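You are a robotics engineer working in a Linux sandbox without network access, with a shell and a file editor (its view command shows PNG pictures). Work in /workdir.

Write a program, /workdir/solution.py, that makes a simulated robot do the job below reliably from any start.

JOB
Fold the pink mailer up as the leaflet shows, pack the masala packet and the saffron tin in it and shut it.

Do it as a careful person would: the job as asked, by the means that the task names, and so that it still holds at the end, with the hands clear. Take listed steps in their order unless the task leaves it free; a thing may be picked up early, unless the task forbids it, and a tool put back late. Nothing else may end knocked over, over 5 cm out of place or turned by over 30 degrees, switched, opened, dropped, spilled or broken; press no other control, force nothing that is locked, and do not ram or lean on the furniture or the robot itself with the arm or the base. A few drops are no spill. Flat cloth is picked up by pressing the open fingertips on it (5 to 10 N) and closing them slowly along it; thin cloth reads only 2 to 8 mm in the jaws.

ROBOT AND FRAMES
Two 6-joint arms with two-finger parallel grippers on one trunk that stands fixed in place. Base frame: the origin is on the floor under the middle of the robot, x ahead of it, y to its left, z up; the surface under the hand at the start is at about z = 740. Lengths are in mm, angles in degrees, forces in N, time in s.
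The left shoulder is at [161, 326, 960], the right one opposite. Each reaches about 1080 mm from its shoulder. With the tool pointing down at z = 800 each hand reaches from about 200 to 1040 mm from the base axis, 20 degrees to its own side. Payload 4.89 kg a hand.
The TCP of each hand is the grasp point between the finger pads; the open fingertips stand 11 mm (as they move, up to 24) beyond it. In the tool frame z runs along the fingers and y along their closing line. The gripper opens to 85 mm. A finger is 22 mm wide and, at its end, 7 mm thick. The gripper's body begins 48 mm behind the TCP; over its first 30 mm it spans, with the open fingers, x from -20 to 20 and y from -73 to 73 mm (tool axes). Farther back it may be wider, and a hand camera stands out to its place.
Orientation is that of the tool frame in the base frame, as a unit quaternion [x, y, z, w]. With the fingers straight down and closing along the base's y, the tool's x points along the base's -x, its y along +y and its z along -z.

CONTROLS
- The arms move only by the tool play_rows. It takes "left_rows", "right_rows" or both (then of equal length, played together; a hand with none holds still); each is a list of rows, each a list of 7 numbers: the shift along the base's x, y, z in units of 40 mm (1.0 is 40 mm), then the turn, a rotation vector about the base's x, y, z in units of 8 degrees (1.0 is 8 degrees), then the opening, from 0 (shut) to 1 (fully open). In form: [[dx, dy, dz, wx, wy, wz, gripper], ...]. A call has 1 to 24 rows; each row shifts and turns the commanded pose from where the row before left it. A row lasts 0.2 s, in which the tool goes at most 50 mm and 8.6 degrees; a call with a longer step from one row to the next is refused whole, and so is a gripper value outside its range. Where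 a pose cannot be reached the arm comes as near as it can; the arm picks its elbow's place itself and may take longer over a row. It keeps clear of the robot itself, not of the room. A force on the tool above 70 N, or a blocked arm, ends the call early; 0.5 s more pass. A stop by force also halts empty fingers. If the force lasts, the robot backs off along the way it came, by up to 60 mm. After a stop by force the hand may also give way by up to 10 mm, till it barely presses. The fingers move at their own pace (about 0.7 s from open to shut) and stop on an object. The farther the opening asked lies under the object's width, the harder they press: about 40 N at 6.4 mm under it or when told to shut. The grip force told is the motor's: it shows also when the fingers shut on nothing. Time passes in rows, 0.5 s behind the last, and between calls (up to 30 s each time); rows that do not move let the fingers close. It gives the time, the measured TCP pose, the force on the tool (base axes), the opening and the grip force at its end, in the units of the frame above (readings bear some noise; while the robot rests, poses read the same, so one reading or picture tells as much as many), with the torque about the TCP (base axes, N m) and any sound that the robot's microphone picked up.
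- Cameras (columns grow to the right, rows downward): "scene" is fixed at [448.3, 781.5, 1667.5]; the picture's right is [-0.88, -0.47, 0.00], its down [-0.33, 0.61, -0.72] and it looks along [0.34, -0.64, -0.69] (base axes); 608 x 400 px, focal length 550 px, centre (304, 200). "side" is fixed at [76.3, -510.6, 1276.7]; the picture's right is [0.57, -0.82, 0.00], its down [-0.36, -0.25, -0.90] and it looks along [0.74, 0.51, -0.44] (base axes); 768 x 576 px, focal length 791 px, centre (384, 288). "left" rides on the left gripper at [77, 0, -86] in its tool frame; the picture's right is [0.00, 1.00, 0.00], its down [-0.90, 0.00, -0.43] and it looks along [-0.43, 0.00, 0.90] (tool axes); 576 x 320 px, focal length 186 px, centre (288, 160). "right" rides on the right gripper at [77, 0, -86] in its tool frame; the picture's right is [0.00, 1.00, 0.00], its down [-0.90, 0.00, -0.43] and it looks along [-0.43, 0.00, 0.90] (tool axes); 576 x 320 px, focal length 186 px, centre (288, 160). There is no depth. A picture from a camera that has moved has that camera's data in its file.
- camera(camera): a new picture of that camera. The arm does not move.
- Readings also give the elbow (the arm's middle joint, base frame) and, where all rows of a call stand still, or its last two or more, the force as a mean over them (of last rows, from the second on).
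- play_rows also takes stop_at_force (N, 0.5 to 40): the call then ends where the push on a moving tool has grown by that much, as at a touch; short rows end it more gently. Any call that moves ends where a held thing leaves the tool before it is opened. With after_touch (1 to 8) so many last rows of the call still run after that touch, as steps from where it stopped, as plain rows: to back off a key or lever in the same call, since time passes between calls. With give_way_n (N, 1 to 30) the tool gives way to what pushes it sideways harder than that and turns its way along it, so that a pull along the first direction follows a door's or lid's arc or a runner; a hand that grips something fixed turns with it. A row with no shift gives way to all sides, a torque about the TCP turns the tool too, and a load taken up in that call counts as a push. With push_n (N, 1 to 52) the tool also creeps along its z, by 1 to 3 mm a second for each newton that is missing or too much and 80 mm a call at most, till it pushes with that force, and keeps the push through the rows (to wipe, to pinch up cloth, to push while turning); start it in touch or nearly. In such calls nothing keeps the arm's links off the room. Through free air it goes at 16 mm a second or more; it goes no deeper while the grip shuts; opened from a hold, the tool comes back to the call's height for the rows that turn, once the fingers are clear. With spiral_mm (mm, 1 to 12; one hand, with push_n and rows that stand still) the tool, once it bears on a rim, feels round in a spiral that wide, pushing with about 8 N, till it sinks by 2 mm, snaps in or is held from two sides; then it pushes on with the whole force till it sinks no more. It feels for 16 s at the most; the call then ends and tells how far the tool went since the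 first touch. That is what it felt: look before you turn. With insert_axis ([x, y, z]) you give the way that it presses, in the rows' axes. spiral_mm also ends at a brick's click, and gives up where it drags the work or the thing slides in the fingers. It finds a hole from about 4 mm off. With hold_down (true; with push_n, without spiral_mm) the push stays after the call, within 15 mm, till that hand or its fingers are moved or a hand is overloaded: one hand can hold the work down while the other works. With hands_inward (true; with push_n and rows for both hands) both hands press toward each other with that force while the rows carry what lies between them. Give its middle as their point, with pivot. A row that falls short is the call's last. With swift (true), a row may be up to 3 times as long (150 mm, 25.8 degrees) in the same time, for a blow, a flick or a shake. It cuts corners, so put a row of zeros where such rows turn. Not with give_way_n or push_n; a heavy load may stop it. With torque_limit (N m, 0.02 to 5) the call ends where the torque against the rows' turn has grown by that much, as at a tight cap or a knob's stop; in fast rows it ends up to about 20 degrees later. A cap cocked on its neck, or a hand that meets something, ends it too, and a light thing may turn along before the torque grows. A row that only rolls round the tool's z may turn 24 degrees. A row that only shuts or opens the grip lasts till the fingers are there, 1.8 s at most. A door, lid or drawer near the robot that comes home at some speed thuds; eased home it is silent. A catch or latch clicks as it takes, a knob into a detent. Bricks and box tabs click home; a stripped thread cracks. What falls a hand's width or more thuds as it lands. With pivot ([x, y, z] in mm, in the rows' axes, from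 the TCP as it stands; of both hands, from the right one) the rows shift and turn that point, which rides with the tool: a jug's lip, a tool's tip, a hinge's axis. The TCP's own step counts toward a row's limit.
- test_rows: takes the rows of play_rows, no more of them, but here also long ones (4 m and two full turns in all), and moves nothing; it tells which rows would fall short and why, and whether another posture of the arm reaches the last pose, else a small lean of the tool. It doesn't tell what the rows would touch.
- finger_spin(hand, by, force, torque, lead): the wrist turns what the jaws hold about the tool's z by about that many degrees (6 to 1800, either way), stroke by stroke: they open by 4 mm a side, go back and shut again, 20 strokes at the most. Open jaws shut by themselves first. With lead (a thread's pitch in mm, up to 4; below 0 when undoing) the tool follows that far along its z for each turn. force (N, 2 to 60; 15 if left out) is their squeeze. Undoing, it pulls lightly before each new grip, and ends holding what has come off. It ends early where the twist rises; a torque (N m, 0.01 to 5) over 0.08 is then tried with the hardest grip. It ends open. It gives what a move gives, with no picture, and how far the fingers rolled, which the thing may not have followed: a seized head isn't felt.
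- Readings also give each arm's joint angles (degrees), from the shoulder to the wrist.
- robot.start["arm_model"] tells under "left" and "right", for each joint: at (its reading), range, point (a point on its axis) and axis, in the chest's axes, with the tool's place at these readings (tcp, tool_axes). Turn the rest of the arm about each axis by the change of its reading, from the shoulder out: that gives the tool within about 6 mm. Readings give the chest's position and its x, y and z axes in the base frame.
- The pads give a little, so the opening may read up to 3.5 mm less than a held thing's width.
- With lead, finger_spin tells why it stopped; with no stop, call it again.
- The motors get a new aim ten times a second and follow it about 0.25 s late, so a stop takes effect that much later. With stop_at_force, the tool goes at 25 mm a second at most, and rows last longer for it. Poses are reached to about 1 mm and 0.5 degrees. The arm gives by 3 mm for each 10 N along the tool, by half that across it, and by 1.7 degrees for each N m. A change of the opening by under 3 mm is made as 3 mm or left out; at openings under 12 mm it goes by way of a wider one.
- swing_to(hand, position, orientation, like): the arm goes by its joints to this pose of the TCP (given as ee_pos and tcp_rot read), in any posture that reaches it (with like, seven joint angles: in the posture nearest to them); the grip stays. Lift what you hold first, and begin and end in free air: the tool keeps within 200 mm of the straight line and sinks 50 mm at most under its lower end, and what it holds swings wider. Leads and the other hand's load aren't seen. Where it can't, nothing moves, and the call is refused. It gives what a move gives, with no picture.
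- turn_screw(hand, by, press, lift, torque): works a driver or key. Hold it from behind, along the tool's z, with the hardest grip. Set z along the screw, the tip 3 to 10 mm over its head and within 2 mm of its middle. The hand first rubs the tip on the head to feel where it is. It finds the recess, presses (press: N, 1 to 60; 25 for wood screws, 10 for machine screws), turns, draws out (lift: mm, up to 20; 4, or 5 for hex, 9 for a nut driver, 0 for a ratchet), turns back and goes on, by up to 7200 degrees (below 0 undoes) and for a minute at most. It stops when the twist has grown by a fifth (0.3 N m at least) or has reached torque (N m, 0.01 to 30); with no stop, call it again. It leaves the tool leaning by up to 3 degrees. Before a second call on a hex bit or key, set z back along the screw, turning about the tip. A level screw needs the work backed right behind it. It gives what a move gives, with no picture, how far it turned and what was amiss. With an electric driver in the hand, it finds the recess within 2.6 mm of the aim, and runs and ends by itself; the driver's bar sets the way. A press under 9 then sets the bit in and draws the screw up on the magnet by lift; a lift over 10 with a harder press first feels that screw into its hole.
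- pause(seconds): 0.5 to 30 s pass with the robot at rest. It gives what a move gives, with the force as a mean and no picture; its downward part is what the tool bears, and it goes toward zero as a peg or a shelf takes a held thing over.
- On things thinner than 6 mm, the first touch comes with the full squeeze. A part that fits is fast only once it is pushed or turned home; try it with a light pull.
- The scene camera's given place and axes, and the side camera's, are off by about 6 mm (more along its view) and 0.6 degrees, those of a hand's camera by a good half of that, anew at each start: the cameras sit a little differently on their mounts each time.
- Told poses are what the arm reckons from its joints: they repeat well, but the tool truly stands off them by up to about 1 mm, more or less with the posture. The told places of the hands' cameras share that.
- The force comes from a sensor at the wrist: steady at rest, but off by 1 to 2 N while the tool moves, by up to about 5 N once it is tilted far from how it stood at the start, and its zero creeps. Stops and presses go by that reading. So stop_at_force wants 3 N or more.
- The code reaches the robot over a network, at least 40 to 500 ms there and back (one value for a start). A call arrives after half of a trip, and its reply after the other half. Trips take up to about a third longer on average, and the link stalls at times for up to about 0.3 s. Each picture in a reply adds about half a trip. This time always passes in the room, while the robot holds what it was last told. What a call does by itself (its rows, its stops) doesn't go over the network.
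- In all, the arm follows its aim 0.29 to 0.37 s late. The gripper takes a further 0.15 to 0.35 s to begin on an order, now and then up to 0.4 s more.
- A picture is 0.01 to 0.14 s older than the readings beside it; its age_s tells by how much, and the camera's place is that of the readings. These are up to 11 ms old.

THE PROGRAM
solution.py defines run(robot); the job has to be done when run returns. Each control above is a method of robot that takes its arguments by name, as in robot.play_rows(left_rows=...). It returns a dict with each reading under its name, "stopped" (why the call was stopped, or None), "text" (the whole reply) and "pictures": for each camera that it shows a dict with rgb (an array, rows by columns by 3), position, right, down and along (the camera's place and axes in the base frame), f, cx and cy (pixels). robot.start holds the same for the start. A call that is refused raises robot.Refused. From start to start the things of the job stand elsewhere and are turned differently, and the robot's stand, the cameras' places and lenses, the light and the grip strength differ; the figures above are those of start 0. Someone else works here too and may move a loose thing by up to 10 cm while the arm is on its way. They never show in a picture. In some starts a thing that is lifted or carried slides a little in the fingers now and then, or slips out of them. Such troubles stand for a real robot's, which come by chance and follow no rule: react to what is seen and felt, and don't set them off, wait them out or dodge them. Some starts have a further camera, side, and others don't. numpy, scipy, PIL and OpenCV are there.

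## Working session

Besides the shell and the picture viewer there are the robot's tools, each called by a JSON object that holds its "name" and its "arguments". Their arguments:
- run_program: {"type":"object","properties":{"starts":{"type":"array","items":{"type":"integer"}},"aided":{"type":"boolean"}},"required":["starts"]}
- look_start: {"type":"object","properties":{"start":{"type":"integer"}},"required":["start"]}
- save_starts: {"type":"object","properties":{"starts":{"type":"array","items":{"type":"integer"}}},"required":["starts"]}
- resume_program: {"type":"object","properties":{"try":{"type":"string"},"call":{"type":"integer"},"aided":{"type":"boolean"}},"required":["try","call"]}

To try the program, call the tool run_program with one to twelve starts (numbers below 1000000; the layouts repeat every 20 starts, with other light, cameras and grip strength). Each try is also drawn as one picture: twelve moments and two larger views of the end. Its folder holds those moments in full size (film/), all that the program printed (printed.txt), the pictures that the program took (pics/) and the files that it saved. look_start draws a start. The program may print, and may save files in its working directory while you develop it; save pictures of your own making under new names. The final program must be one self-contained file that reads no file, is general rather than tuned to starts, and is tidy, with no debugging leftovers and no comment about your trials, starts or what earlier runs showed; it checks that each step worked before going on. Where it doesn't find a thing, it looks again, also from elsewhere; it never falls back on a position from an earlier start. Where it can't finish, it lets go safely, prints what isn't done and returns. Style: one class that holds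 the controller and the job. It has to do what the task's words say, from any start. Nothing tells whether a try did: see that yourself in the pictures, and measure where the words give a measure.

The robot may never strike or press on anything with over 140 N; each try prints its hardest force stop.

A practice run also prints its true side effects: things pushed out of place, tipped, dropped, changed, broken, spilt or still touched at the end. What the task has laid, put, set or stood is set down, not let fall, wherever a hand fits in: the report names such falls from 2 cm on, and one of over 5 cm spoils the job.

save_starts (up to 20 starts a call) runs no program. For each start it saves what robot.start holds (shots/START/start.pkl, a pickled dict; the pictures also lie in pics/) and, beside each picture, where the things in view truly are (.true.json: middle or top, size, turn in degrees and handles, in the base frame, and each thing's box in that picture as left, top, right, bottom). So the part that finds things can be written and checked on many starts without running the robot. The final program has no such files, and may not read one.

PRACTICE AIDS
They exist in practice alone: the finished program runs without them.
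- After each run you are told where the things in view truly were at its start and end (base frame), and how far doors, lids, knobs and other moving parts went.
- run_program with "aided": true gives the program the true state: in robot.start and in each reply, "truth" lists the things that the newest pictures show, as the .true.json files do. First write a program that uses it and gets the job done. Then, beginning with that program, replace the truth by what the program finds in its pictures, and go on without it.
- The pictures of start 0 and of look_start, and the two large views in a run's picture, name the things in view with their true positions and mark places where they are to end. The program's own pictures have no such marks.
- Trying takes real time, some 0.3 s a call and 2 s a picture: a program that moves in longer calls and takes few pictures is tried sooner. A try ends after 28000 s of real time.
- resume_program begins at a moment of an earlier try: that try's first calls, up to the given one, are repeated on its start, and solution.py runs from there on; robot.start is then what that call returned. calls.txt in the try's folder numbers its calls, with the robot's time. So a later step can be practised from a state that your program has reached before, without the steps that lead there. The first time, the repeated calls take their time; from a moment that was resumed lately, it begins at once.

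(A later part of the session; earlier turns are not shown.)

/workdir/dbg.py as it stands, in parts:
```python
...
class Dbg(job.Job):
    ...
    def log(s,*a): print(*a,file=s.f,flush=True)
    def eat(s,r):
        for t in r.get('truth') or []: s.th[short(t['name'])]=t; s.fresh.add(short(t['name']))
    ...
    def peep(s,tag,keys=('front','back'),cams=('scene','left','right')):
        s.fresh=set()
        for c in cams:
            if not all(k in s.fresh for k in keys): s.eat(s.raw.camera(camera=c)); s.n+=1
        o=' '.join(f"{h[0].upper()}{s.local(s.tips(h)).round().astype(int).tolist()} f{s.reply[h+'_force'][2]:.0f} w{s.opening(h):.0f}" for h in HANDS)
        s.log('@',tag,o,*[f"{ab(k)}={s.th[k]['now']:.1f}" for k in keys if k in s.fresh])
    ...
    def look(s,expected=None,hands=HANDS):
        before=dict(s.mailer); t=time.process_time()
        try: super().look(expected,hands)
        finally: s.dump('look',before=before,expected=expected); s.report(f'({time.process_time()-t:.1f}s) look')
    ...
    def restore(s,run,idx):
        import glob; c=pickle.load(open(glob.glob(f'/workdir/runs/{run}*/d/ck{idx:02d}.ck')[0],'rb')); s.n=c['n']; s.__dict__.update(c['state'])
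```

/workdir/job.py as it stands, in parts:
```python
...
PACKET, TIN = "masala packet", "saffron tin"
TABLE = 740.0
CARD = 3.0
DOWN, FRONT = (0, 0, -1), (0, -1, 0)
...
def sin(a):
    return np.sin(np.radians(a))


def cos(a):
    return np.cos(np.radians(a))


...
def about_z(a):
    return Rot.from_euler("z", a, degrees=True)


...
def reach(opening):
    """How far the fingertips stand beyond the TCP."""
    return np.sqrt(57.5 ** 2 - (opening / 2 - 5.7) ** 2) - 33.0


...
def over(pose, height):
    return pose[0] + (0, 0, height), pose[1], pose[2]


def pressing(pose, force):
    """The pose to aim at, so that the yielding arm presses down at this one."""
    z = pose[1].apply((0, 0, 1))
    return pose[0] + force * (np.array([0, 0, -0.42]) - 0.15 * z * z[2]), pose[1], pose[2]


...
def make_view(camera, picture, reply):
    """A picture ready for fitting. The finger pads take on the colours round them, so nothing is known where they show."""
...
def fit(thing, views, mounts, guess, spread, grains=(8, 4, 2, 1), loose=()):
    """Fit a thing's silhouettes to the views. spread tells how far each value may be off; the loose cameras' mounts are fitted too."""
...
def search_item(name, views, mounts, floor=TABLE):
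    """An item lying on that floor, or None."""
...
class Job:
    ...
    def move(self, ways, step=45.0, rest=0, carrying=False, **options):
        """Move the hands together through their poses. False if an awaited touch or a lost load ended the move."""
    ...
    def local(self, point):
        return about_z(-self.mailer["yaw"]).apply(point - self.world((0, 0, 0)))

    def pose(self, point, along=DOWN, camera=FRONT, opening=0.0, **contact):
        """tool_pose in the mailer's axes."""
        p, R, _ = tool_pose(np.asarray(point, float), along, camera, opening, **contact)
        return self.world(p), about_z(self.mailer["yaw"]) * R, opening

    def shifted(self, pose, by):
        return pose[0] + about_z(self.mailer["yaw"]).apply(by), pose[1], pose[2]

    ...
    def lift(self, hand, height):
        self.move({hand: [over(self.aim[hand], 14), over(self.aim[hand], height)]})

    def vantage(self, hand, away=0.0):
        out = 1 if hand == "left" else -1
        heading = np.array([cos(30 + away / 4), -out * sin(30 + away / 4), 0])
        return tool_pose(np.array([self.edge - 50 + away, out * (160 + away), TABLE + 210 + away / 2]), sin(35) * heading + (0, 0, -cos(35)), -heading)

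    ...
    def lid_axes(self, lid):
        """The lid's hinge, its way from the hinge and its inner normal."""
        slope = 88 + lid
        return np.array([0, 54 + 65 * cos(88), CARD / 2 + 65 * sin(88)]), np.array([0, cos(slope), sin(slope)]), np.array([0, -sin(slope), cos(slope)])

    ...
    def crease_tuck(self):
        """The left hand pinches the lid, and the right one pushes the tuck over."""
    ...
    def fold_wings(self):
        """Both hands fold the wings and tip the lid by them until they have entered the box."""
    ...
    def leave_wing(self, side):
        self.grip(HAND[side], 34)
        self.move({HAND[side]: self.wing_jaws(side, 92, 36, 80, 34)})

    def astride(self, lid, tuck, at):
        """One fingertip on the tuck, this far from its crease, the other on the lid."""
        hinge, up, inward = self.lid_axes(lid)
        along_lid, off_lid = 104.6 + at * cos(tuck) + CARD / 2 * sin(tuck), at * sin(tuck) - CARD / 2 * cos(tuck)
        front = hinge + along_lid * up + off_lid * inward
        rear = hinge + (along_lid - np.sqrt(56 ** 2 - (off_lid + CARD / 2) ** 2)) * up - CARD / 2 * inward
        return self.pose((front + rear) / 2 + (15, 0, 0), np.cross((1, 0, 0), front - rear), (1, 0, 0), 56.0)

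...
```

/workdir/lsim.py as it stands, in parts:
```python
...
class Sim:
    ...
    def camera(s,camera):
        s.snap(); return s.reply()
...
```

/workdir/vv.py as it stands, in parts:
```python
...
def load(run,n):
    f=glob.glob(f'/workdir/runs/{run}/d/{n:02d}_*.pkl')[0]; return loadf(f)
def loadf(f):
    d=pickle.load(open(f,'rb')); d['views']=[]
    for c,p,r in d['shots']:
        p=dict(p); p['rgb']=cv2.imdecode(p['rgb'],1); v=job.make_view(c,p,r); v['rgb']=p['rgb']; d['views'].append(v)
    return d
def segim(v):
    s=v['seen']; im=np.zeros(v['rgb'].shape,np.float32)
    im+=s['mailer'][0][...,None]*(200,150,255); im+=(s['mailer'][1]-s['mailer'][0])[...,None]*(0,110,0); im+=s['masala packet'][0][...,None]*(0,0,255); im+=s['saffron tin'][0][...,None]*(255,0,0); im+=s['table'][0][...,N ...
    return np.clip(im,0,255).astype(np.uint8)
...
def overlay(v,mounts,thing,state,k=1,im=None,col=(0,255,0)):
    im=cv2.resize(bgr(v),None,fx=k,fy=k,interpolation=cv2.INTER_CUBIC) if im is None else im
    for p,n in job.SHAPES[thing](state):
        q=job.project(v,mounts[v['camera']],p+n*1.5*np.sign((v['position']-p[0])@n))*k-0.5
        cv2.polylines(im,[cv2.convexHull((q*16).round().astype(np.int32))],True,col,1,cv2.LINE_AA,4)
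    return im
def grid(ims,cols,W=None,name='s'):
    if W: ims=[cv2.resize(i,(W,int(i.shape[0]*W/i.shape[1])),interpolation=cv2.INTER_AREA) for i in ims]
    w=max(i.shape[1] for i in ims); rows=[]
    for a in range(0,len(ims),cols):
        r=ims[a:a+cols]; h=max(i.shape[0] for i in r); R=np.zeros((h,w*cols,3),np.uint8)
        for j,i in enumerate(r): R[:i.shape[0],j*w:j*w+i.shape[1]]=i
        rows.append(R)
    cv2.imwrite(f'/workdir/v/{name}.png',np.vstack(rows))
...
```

View /workdir/v/s.png

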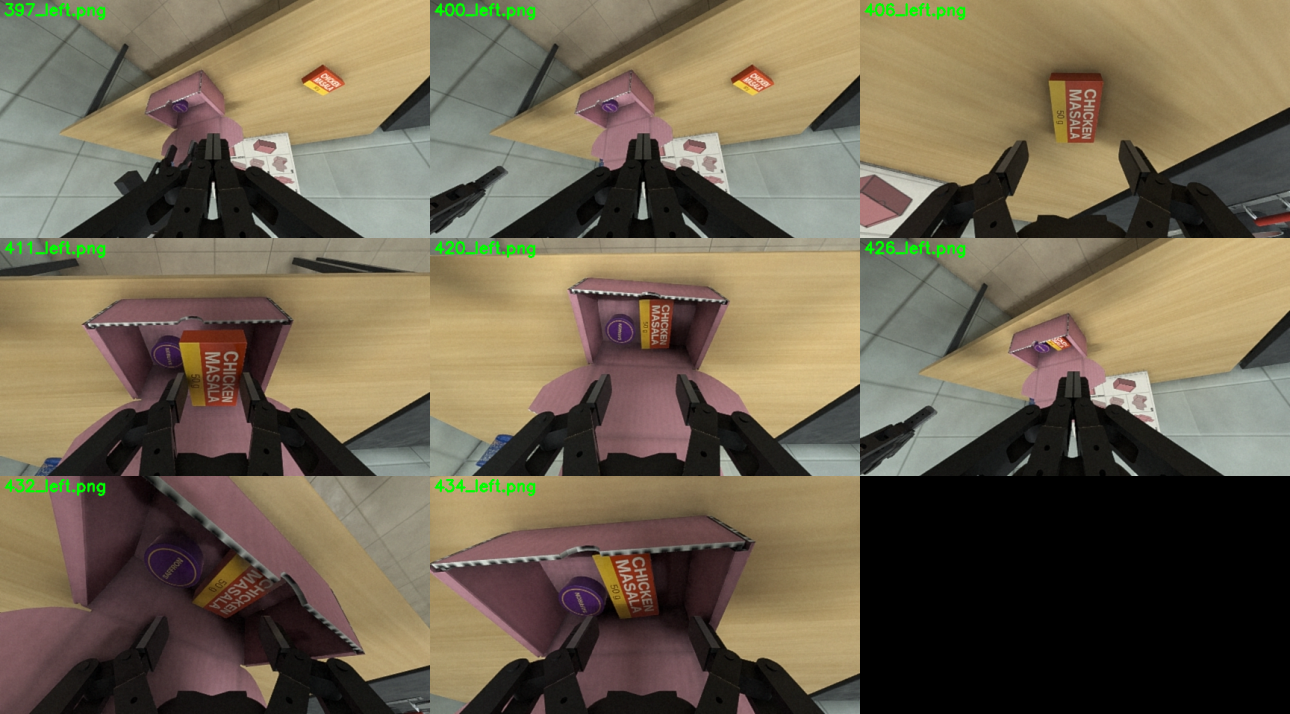

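```bash
cd /workdir && cat > /tmp/a.py <<'E'
import sys; sys.path.insert(0,'/workdir')
from vv import *
import json
def loc(m,p): return about_z(-m['yaw']).apply(np.array(p)-(m['x'],m['y'],TABLE))
ims=[]
for f in sorted(glob.glob('runs/03[35]_*/d/*_relocate.pkl')):
    d=pickle.load(open(f,'rb'))
    if 'packet' not in d['label'] or len(d['shots'])!=1: continue
    d=loadf(f); v=d['views'][0]; r=d['shots'][0][2]; h=v['camera']; t=d['th'][PACKET]; m=d['mailer']
    tips=np.array(r[h+'_ee_pos'])+Rot.from_quat(r[h+'_tcp_rot']).apply((0,0,reach(r[h+'_gripper_width'])))
    e=search_item(PACKET,[v],d['mounts'],tips[2]-3)
    g=dict(x=tips[0],y=tips[1],z=tips[2]-4,yaw=m['yaw']+90,halo=0.)
    e2=fit(PACKET,[v],d['mounts'],g,dict(x=10,y=3,z=8,yaw=2,halo=.4),(4,2,1))[0]
    c=lambda e: loc(m,(e['x'],e['y'],e['z']+9.5))-loc(m,tips)
    print(f[5:16],'true',loc(m,t['centre'])-loc(m,tips),t['tilt'],'old',e and c(e),'new',c(e2),round(e2['halo'],1))
    ims.append(overlay(v,d['mounts'],PACKET,e2)[60:260,190:390])
d=load('035_start30',1); j=json.load(open('runs/034_start30/pics/411_left.json')); print(list(j))
p={k:j[k] for k in('position','right','down','along','f','cx','cy') if k in j}; p['rgb']=cv2.imread('runs/034_start30/pics/411_left.png')[:,:,::-1].copy()
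A=np.array([p[k] for k in('right','down','along')]).T; T=np.array([[0,1,0],[-.9,0,-.43],[-.43,0,.9]]).T; R=Rot.from_matrix(A@np.linalg.inv(T)); tcp=np.array(p['position'])-R.apply((77,0,-86))
r={'left_ee_pos':tcp,'left_tcp_rot':R.as_quat(),'left_gripper_width':49.9,'right_ee_pos':(0,0,3000),'right_tcp_rot':(0,1,0,0),'right_gripper_width':0}
v=make_view('left',p,r); v['rgb']=p['rgb']; tips=tcp+R.apply((0,0,reach(49.9))); e=search_item(PACKET,[v],d['mounts'],tips[2]-3)
e2=fit(PACKET,[v],d['mounts'],dict(x=tips[0],y=tips[1],z=tips[2]-4,yaw=0.,halo=0.),dict(x=10,y=3,z=8,yaw=2,halo=.4),(4,2,1))[0]
print(tips,[np.array([k['x'],k['y'],k['z']+9.5])-tips for k in(e,e2)],e['yaw'])
ims.append(overlay(v,d['mounts'],PACKET,e2)[60:260,190:390]); ims.append(segim(v)[60:260,190:390]); grid(ims,7)
E
python3 /tmp/a.py
```

```text
033_start20 true [ 0.6 -0.2  6.9] 3 old [-0.  -3.4  6.5] new [-0.3  1.1  2.6] 0.1
033_start21 true [ 0.6 -0.7  6. ] 3 old [-0.5 -2.7  6.5] new [-0.5  0.3  4. ] 0.1
033_start23 true [ 0.4 -1.1  6.6] 3 old [-0.  -2.4  6.5] new [-0.1 -0.2  4.5] 0.2
033_start26 true [ 0.2 -2.6  6.8] 3 old [ 3.2 -6.1  6.5] new [ 0.9 -0.5  4.2] 0.1
033_start27 true [ 0.3 -1.5  6.6] 3 old [-0.1 -3.3  6.5] new [0.1 0.  3.7] 0.2
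033_start28 true [ 0.6 -0.6  0.2] 3 old [-0.3 -8.8  6.5] new [-0.9  0.2 -2.3] 0.2
035_start38 true [0.4 0.1 7. ] 3 old [ 1.  -3.5  6.5] new [ 0.7 -0.8  4.3] 0.1
035_start39 true [ 0.5 -3.1  5.9] 3 old [ 0.1 -3.2  6.5] new [ 0.1 -2.   5.4] 0.2
035_start40 true [ 0.9 -1.5  8.4] 3 old [-0.4 -2.6  6.5] new [-0.5 -0.8  5. ] 0.1
035_start41 true [ 0.  -1.8  7.1] 3 old [ 0.6 -1.7  6.5] new [ 0.6 -0.6  5.4] 0.2
035_start42 true [ 0.6 -2.3  2.9] 3 old [ 1.  -5.9  6.5] new [ 0.6 -0.8  1.8] 0.1
['position', 'right', 'down', 'along', 'f', 'cx', 'cy', 'age_s']
[687.9  15.9 832.1] [array([-16. ,  -4. ,   6.5]), array([  1. ,   1. , -10.8])] 164.0522238838681
```

View /workdir/v/s.png

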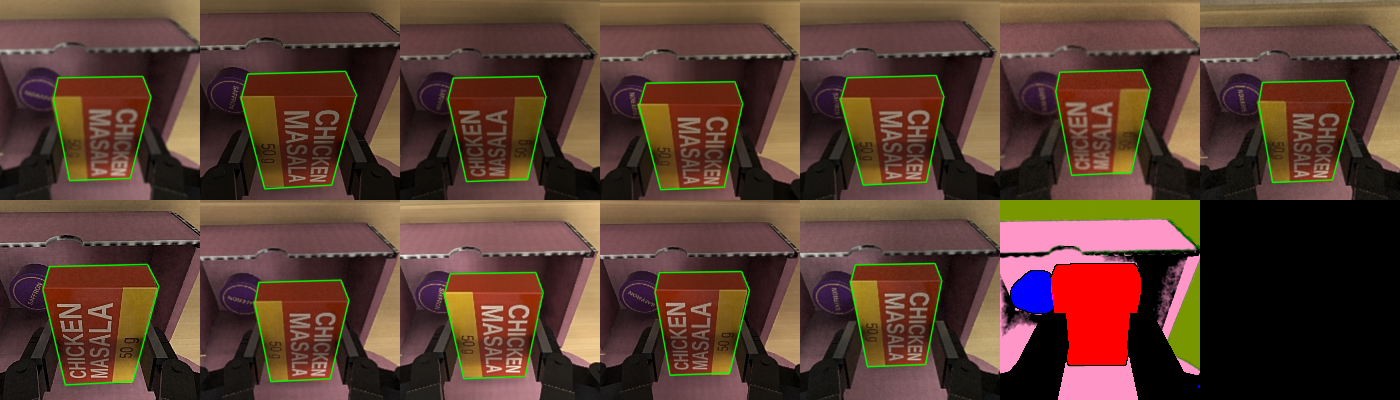

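```bash
cd /workdir
sed -e "s/'packet' not in/'tin' not in/; s/PACKET/TIN/g" /tmp/a.py | sed '/^d=load(/,$d' > /tmp/b.py; echo "grid(ims,6)" >> /tmp/b.py; python3 /tmp/b.py
grep -n 'set_down\|pack_tin\|== 1[234]' runs/035_start42/log.txt | cut -c1-100 | head -12
cat > solution.py <<'E'
import sys; sys.path.insert(0,'/workdir')
from dbg import *
def run(robot):
    s=Dbg(robot); s.restore('035_start42',14)
    def where(tag):
        s.fresh=set(); s.eat(s.raw.camera(camera='scene')); s.eat(s.raw.camera(camera='right')); s.eat(s.raw.camera(camera='left')); s.n+=3
        s.log('@',tag,*[f"{n[:3]}{s.local(np.array(s.th[n]['centre']))} {s.th[n]['yaw']:.0f}" for n in (TIN,PACKET,'pink mailer') if n in s.fresh])
    def at(u,v): return s.pose((u,v,22),(u/380,sin(15),-cos(15)),toward=DOWN)
    for hand,a,b,F in (('right',(43,18),(43,-12),5),('right',(43,-12),(43,20),3),('left',(-18,4),(-38,4),5),('left',(-38,4),(-18,4),8)):
        s.move({hand:[s.pose((0,10,145),(0,sin(15),-cos(15))),over(at(*a),80),over(at(*a),20)]},rest=1); where('before')
        s.move({hand:[over(at(*a),3),pressing(at(*a),F)]},step=10,rest=1)
        s.move({hand:pressing(at(*b),F)},step=6,rest=1)
        s.move({hand:[over(at(*b),10),over(at(*b),80),s.pose((0,10,145),(0,sin(15),-cos(15)))]}); where('after')
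        s.move({hand:s.vantage(hand)})
    s.look(); s.crease_tuck()
    s.fold_wings(); s.leave_wing(1); first=s.astride(36,56,44)
    s.move({"right": [s.pose((150, -90, 230), camera=(1, -1, 0), opening=56), over(first, 70), first]})
    s.leave_wing(-1)
    rim = s.pose((-93.5, -5, 66.6), (sin(20), 0, -cos(20)), camera=(-1, 0, 0))
    s.move({"left": [s.pose((-150, -80, 130), (1, 1, -2), camera=(-1, -1, 0)), s.shifted(rim, (-25, 0, 30))]})
    s.move({"left": [over(rim, 12), over(rim, 3), pressing(rim, 14)]}, step=10, rest=1)
    way = [(np.interp(tuck, (56, 114), (37, 48)), tuck, 44) for tuck in range(60, 115, 6)]
    s.move({"right": [s.astride(*point) for point in way]}, step=8)
    for p in [(53,119,43),(58,121,39),(63,120,34),(68,116,28),(73,108,21),(78,96,13)]:
        s.move({"right":s.astride(*p)},step=8); s.peep(p,('back','lid','tuck','front'))
    s.lift('right',100); s.lift('left',100); s.peep('end',('back','lid','tuck','front'))
E
```

```text
033_start20 true [-0.3 -3.6  6.6] 2 old [ 1.4 -7.6  6.5] new [ 1.3 -0.3  0.7] -0.0
033_start21 true [ 0.5 -3.8  6.8] 2 old [ 0.  -6.3  6.5] new [ 0.3 -0.2  1.6] -0.0
033_start23 true [-0.8 -0.8  6.9] 2 old [-1.1 -4.5  6.5] new [-0.9  1.5  1.7] -0.1
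033_start26 true [ 0.6 -2.2  7.4] 2 old [-0.9 -4.4  6.5] new [-0.8  2.4  1. ] -0.1
033_start27 true [-1.1  3.5  7.7] 2 old [-1.4 -2.3  6.5] new [-1.2  3.1  2.7] -0.0
033_start28 true [0.  2.  6.2] 2 old [-0.2 -4.2  6.5] new [-0.   1.5  2.4] -0.0
035_start38 true [-0.4 -0.4  6.7] 3 old [ 0.3 -5.9  6.5] new [0.3 0.4 1.4] -0.1
035_start39 true [-0.3 -4.3  7.1] 2 old [-1.9 -6.2  6.5] new [-1.4  1.3  0.4] -0.1
035_start40 true [-0.2  1.   7.1] 2 old [ 1.2 -5.5  6.5] new [1.2 1.3 1.3] -0.0
035_start41 true [ 0.1 -2.1  6.7] 2 old [-1.7 -5.2  6.5] new [-1.2  1.5  0.9] -0.1
035_start42 true [-0.3 -4.1  6.8] 2 old [-1.5 -5.4  6.5] new [-1.   1.2  1.3] -0.1
16:  22 t=34 set_down L(-96,500,18) F(0,-0,3) w50.1 STOP stopped in row 2 (left hand): the force on 
18:  24 t=38 set_down L(-79,424,18) F(0,0,2) w50.1 STOP stopped in row 2 (left hand): the force on t
31:  39 t=59 set_down L(-95,499,3) F(0,0,1) w50.1 STOP stopped in row 3 (left hand): the force on th
32:  40 t=61 set_down L(-96,499,7) F(-0,0,1) w70.5
33:  41 t=62 set_down L(-97,499,37) F(1,1,0) w69.9
211:== 12 pack the tin call 307 t=426 real 340
222:  318 t=453 set_down R(14,21,6) F(0,0,1) w50.1 STOP stopped in row 8 (right hand): the force on 
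223:  319 t=455 set_down R(14,20,8) F(0,0,1) w57.6 ~ FR=89 BA=89 Lwa=90 Lri=90 Lli=89 Rwa=90 Rri=90 
224:  320 t=456 set_down R(15,20,37) F(0,0,-1) w57.6 ~ FR=89 BA=89 Lwa=90 Lri=90 Lli=89 Rwa=90 Rri=9
228:  326 t=461 pack_tin R(-32,22,100) F(0,0,-0) w0.0 ~ FR=89 BA=89 Lwa=90 Lri=90 Lli=89 Rwa=90 Rri=
229:  327 t=465 pack_tin R(2,22,111) F(0,1,-1) w0.0 ~ FR=89 BA=89 Lwa=90 Lri=90 Lli=89 Rwa=90 Rri=90
235:== 13 pack the packet call 337 t=471 real 369
```

View /workdir/v/s.png

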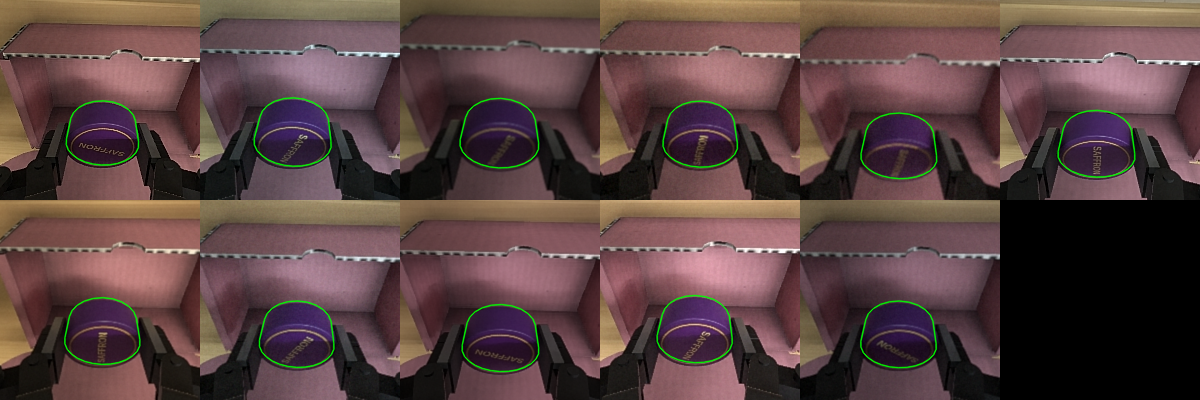

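```bash
cd /workdir && grep '^== 14' runs/035_start42/log.txt
```

```text
== 14 fold the tuck call 359 t=504 real 392
```

{"name": "resume_program", "arguments": {"try": "035_start42", "call": 359, "aided": true}}

```text
start 42: the program ran to its end; ended at 627 s after 96 calls; force stops 0; side effects: none; picture: runs/039_start42/film.png
truly, at the start (base frame, mm): pink mailer middle [786.0, -184.0, 741.0], turned -12.0 degrees; masala packet middle [796.0, 249.0, 749.0], turned 111.0 degrees; pink mailer inside top [787.0, -180.0, 743.0], turned -12.0 degrees; saffron tin middle [814.0, -430.0, 749.0], turned -132.0 degrees; pink mailer left lid wing middle [723.0, 5.0, 741.0], turned to 0.0 degrees (shut 90.0, open 0.0); pink mailer left back ear middle [697.0, -78.0, 741.0], turned to 0.0 degrees (shut 90.0, open 0.0); pink mailer left inner wall middle [598.0, -144.0, 741.0], turned to 0.0 degrees (shut 90.0, open 0.0); pink mailer left front ear middle [662.0, -245.0, 741.0], turned to -0.0 degrees (shut 90.0, open 0.0); pink mailer left wall top middle [633.0, -151.0, 741.0], turned to -0.0 degrees (shut 90.0, open 0.0); pink mailer front wall middle [768.0, -268.0, 741.0], turned to 0.0 degrees (shut 90.0, open 0.0); pink mailer left outer wall middle [668.0, -159.0, 741.0], turned to -0.0 degrees (shut 90.0, open 0.0); pink mailer lid middle [822.0, -16.0, 741.0], turned to -0.0 degrees (shut 90.0, open 0.0); pink mailer tuck flap middle [838.0, 63.0, 741.0], turned to -0.0 degrees (shut 90.0, open 0.0); pink mailer back wall middle [804.0, -99.0, 741.0], turned to -0.0 degrees (shut 90.0, open 0.0)
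truly, at the end (base frame, mm): pink mailer middle [649.0, -11.0, 741.0], turned -91.0 degrees; masala packet middle [654.0, 7.0, 752.0], turned 179.0 degrees; pink mailer inside top [653.0, -12.0, 743.0], turned -91.0 degrees; saffron tin middle [651.0, -60.0, 752.0], turned -129.0 degrees; pink mailer lid middle [654.0, -12.0, 828.0], turned to 64.6 degrees (shut 90.0, open 0.0); pink mailer left wall top middle [650.0, 74.0, 807.0], turned to 90.2 degrees (shut 90.0, open 0.0); pink mailer left lid wing middle [645.0, 66.0, 806.0], turned to 88.5 degrees (shut 90.0, open 0.0); pink mailer tuck flap middle [602.0, -11.0, 821.0], turned to 105.7 degrees (shut 90.0, open 0.0); pink mailer left outer wall middle [650.0, 77.0, 774.0], turned to 89.6 degrees (shut 90.0, open 0.0); pink mailer right lid wing middle [643.0, -89.0, 806.0], turned to 88.5 degrees (shut 90.0, open 0.0); pink mailer right wall top middle [648.0, -97.0, 807.0], turned to 89.6 degrees (shut 90.0, open 0.0); pink mailer front wall middle [595.0, -11.0, 774.0], turned to 89.5 degrees (shut 90.0, open 0.0); pink mailer right inner wall middle [648.0, -93.0, 775.0], turned to 89.8 degrees (shut 90.0, open 0.0); pink mailer back wall middle [703.0, -12.0, 774.0], turned to 91.1 degrees (shut 90.0, open 0.0); pink mailer right outer wall middle [648.0, -100.0, 774.0], turned to 89.6 degrees (shut 90.0, open 0.0)
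truly, parts that move: pink mailer left lid wing turns from 90 (shut) to 0 (open) degrees: 0 at the start, 0 to 96.6 on the way, 88.5 at the end; pink mailer left back ear turns from 90 (shut) to 0 (open) degrees: 0 at the start, -0.4 to 152.9 on the way, 89.5 at the end; pink mailer left inner wall turns from 90 (shut) to 0 (open) degrees: 0 at the start, -0.1 to 109.9 on the way, 89.1 at the end; pink mailer left front ear turns from 90 (shut) to 0 (open) degrees: -0 at the start, -0.8 to 155.9 on the way, 89.5 at the end; pink mailer left wall top turns from 90 (shut) to 0 (open) degrees: -0 at the start, -0.4 to 98.5 on the way, 90.2 at the end; pink mailer front wall turns from 90 (shut) to 0 (open) degrees: 0 at the start, 0 to 134.7 on the way, 89.5 at the end; pink mailer left outer wall turns from 90 (shut) to 0 (open) degrees: -0 at the start, -0 to 95.4 on the way, 89.6 at the end; pink mailer lid turns from 90 (shut) to 0 (open) degrees: -0 at the start, -1.5 to 64.7 on the way, 64.6 at the end
```

```bash
cd /workdir && grep '^@\|STOP' runs/039_start42/log.txt | cut -c1-150
```

```text
@ before saf[47.9 18.7 12. ] -127 mas[-18.3   6.9  12. ] -179 pin[ 0.5 -1.4  1. ] -89
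@ after saf[ 48.4 -10.3  12. ] -127 mas[-18.3   6.9  12. ] -179 pin[ 0.5 -1.4  1. ] -89
@ before saf[ 48.4 -10.3  12. ] -127 mas[-18.3   6.9  12. ] -179 pin[ 0.5 -1.4  1. ] -89
@ after saf[48.6  5.7 12. ] -127 mas[-18.3   6.9  12. ] -179 pin[ 0.5 -1.4  1. ] -89
@ before saf[48.6  5.7 12. ] -127 mas[-18.3   6.9  12. ] -179 pin[ 0.5 -1.4  1. ] -89
@ after saf[45.7  6.8 12. ] -127 mas[-21.3   8.   12. ] -179 pin[-2.5 -0.4  1. ] -89
@ before saf[45.7  6.8 12. ] -127 mas[-21.3   8.   12. ] -179 pin[-2.5 -0.4  1. ] -89
@ after saf[58.7  9.5 12. ] -127 mas[-8.3  9.7 12. ] -179 pin[10.6  2.4  1. ] -89
@ (53, 119, 43) L[-93, -4, 65] f14 w0 R[15, -8, 98] f6 w58 BA=90.7 LI=44.1 TU=114.8 FR=89.5
@ (58, 121, 39) L[-93, -3, 65] f14 w0 R[14, -7, 94] f8 w58 BA=90.8 LI=46.7 TU=116.5 FR=89.5
@ (63, 120, 34) L[-93, -3, 65] f13 w0 R[14, -9, 92] f9 w58 BA=91.0 LI=49.9 TU=115.0 FR=89.5
@ (68, 116, 28) L[-93, -3, 65] f13 w0 R[14, -12, 89] f7 w58 BA=91.2 LI=54.0 TU=112.7 FR=89.5
@ (73, 108, 21) L[-93, -3, 65] f13 w0 R[15, -16, 86] f6 w60 BA=91.2 LI=59.9 TU=108.3 FR=89.5
@ (78, 96, 13) L[-92, -4, 65] f14 w0 R[15, -20, 84] f6 w59 BA=91.2 LI=64.6 TU=105.7 FR=89.5
  452 t=624 run R(15,-22,160) F(1,0,-0) w56.0 STOP stopped in row 3 (right hand): the held thing left the tool; the commanded pose is now the measured
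@ end L[-93, -5, 159] f0 w0 R[15, -21, 180] f0 w56 BA=91.1 LI=64.6 TU=105.7 FR=89.5
```

```bash
cd /workdir && cat > solution.py <<'E'
import sys; sys.path.insert(0,'/workdir')
from dbg import *
def run(robot):
    s=Dbg(robot); s.restore('035_start42',15); G=46.
    def astride(lid,tuck,at):
        hinge, up, inward = s.lid_axes(lid)
        along_lid, off_lid = 104.6 + at * cos(tuck) + CARD / 2 * sin(tuck), at * sin(tuck) - CARD / 2 * cos(tuck)
        front = hinge + along_lid * up + off_lid * inward
        rear = hinge + (along_lid - np.sqrt(G ** 2 - (off_lid + CARD / 2) ** 2)) * up - CARD / 2 * inward
        return s.pose((front + rear) / 2 + (15, 0, 0), np.cross((1, 0, 0), front - rear), (1, 0, 0), G)
    K=('back','lid','tuck')
    s.fold_wings(); s.leave_wing(1); first=astride(36,56,36)
    s.move({"right": [s.pose((150, -90, 230), camera=(1, -1, 0), opening=G), over(first, 70), first]}); s.peep('first',K)
    s.leave_wing(-1)
    rim = s.pose((-93.5, -5, 66.6), (sin(20), 0, -cos(20)), camera=(-1, 0, 0))
    s.move({"left": [s.pose((-150, -80, 130), (1, 1, -2), camera=(-1, -1, 0)), s.shifted(rim, (-25, 0, 30))]})
    s.move({"left": [over(rim, 12), over(rim, 3), pressing(rim, 14)]}, step=10, rest=1); s.peep('held',K)
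    way = [(np.interp(tuck, (56, 120), (37, 48)), tuck, 36) for tuck in range(60, 121, 6)]
    for w in (way[:4],way[4:8],way[8:]): s.move({"right": [astride(*p) for p in w]}, step=8); s.peep(w[-1],K)
    for p in [(53,122,36),(58,122,35),(63,119,32),(68,112,26),(73,103,19),(77,95,12)]:
        s.move({"right":astride(*p)},step=8); s.peep(p,K)
    s.lift('right',100); s.lift('left',100); s.peep('end',K)
E
```

```text
(no output)
```

{"name": "resume_program", "arguments": {"try": "035_start42", "call": 375, "aided": true}}

```text
start 42: the program ran to its end; ended at 580 s after 40 calls; force stops 0; side effects: none; picture: runs/040_start42/film.png
truly, at the start (base frame, mm): pink mailer middle [786.0, -184.0, 741.0], turned -12.0 degrees; masala packet middle [796.0, 249.0, 749.0], turned 111.0 degrees; pink mailer inside top [787.0, -180.0, 743.0], turned -12.0 degrees; saffron tin middle [814.0, -430.0, 749.0], turned -132.0 degrees; pink mailer left lid wing middle [723.0, 5.0, 741.0], turned to 0.0 degrees (shut 90.0, open 0.0); pink mailer left back ear middle [697.0, -78.0, 741.0], turned to 0.0 degrees (shut 90.0, open 0.0); pink mailer left inner wall middle [598.0, -144.0, 741.0], turned to 0.0 degrees (shut 90.0, open 0.0); pink mailer left front ear middle [662.0, -245.0, 741.0], turned to -0.0 degrees (shut 90.0, open 0.0); pink mailer left wall top middle [633.0, -151.0, 741.0], turned to -0.0 degrees (shut 90.0, open 0.0); pink mailer front wall middle [768.0, -268.0, 741.0], turned to 0.0 degrees (shut 90.0, open 0.0); pink mailer left outer wall middle [668.0, -159.0, 741.0], turned to -0.0 degrees (shut 90.0, open 0.0); pink mailer lid middle [822.0, -16.0, 741.0], turned to -0.0 degrees (shut 90.0, open 0.0); pink mailer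 tuck flap middle [838.0, 63.0, 741.0], turned to -0.0 degrees (shut 90.0, open 0.0); pink mailer back wall middle [804.0, -99.0, 741.0], turned to -0.0 degrees (shut 90.0, open 0.0)
truly, at the end (base frame, mm): pink mailer middle [647.0, -1.0, 741.0], turned -91.0 degrees; masala packet middle [652.0, 17.0, 752.0], turned 179.0 degrees; pink mailer inside top [651.0, -1.0, 743.0], turned -91.0 degrees; saffron tin middle [663.0, -49.0, 752.0], turned -129.0 degrees; pink mailer left wall top middle [648.0, 84.0, 807.0], turned to 90.2 degrees (shut 90.0, open 0.0); pink mailer left lid wing middle [643.0, 76.0, 804.0], turned to 88.6 degrees (shut 90.0, open 0.0); pink mailer lid middle [651.0, -1.0, 827.0], turned to 66.3 degrees (shut 90.0, open 0.0); pink mailer tuck flap middle [599.0, -1.0, 818.0], turned to 105.2 degrees (shut 90.0, open 0.0); pink mailer left outer wall middle [648.0, 87.0, 774.0], turned to 89.6 degrees (shut 90.0, open 0.0); pink mailer right lid wing middle [641.0, -79.0, 804.0], turned to 88.6 degrees (shut 90.0, open 0.0); pink mailer right wall top middle [646.0, -87.0, 807.0], turned to 89.6 degrees (shut 90.0, open 0.0); pink mailer front wall middle [593.0, -1.0, 774.0], turned to 89.5 degrees (shut 90.0, open 0.0); pink mailer right inner wall middle [646.0, -83.0, 775.0], turned to 89.8 degrees (shut 90.0, open 0.0); pink mailer right outer wall middle [646.0, -90.0, 774.0], turned to 89.6 degrees (shut 90.0, open 0.0); pink mailer back wall middle [700.0, -2.0, 774.0], turned to 91.1 degrees (shut 90.0, open 0.0)
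truly, parts that move: pink mailer left lid wing turns from 90 (shut) to 0 (open) degrees: 0 at the start, 0 to 97.2 on the way, 88.6 at the end; pink mailer left back ear turns from 90 (shut) to 0 (open) degrees: 0 at the start, 0 to 0 on the way, 0 at the end; pink mailer left inner wall turns from 90 (shut) to 0 (open) degrees: 0 at the start, 0 to 89.1 on the way, 89.1 at the end; pink mailer left front ear turns from 90 (shut) to 0 (open) degrees: -0 at the start, -0 to -0 on the way, -0 at the end; pink mailer left wall top turns from 90 (shut) to 0 (open) degrees: -0 at the start, -0 to 90.3 on the way, 90.2 at the end; pink mailer front wall turns from 90 (shut) to 0 (open) degrees: 0 at the start, 0 to 89.5 on the way, 89.5 at the end; pink mailer left outer wall turns from 90 (shut) to 0 (open) degrees: -0 at the start, -0 to 89.6 on the way, 89.6 at the end; pink mailer lid turns from 90 (shut) to 0 (open) degrees: -0 at the start, -1.3 to 66.6 on the way, 66.3 at the end
```

```bash
cd /workdir && grep '^@' runs/040_start42/log.txt | sed 's/np.float64//; s/L\[[^R]*//' | cut -c1-150
```

```text
@ first R[14, -17, 149] f0 w46 BA=91.2 LI=32.7 TU=57.7
@ held R[14, -16, 150] f1 w46 BA=91.2 LI=31.0 TU=58.3
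@ ((40.78125), 78, 36) R[14, -19, 135] f3 w46 BA=91.2 LI=35.4 TU=78.0
@ ((44.90625), 102, 36) R[14, -16, 119] f3 w46 BA=91.2 LI=39.6 TU=99.5
@ ((48.0), 120, 36) R[13, -7, 108] f5 w47 BA=90.8 LI=41.7 TU=115.7
@ (53, 122, 36) R[13, -9, 102] f4 w47 BA=90.8 LI=46.2 TU=118.1
@ (58, 122, 35) R[13, -11, 97] f4 w48 BA=90.9 LI=50.5 TU=118.3
@ (63, 119, 32) R[13, -14, 93] f4 w48 BA=91.2 LI=53.2 TU=116.7
@ (68, 112, 26) R[14, -18, 90] f2 w49 BA=91.2 LI=58.3 TU=112.9
@ (73, 103, 19) R[14, -22, 87] f4 w49 BA=91.2 LI=62.6 TU=108.7
@ (77, 95, 12) R[14, -24, 87] f6 w49 BA=91.2 LI=66.6 TU=105.2
@ end R[14, -25, 183] f-0 w46 BA=91.1 LI=66.3 TU=105.2
```

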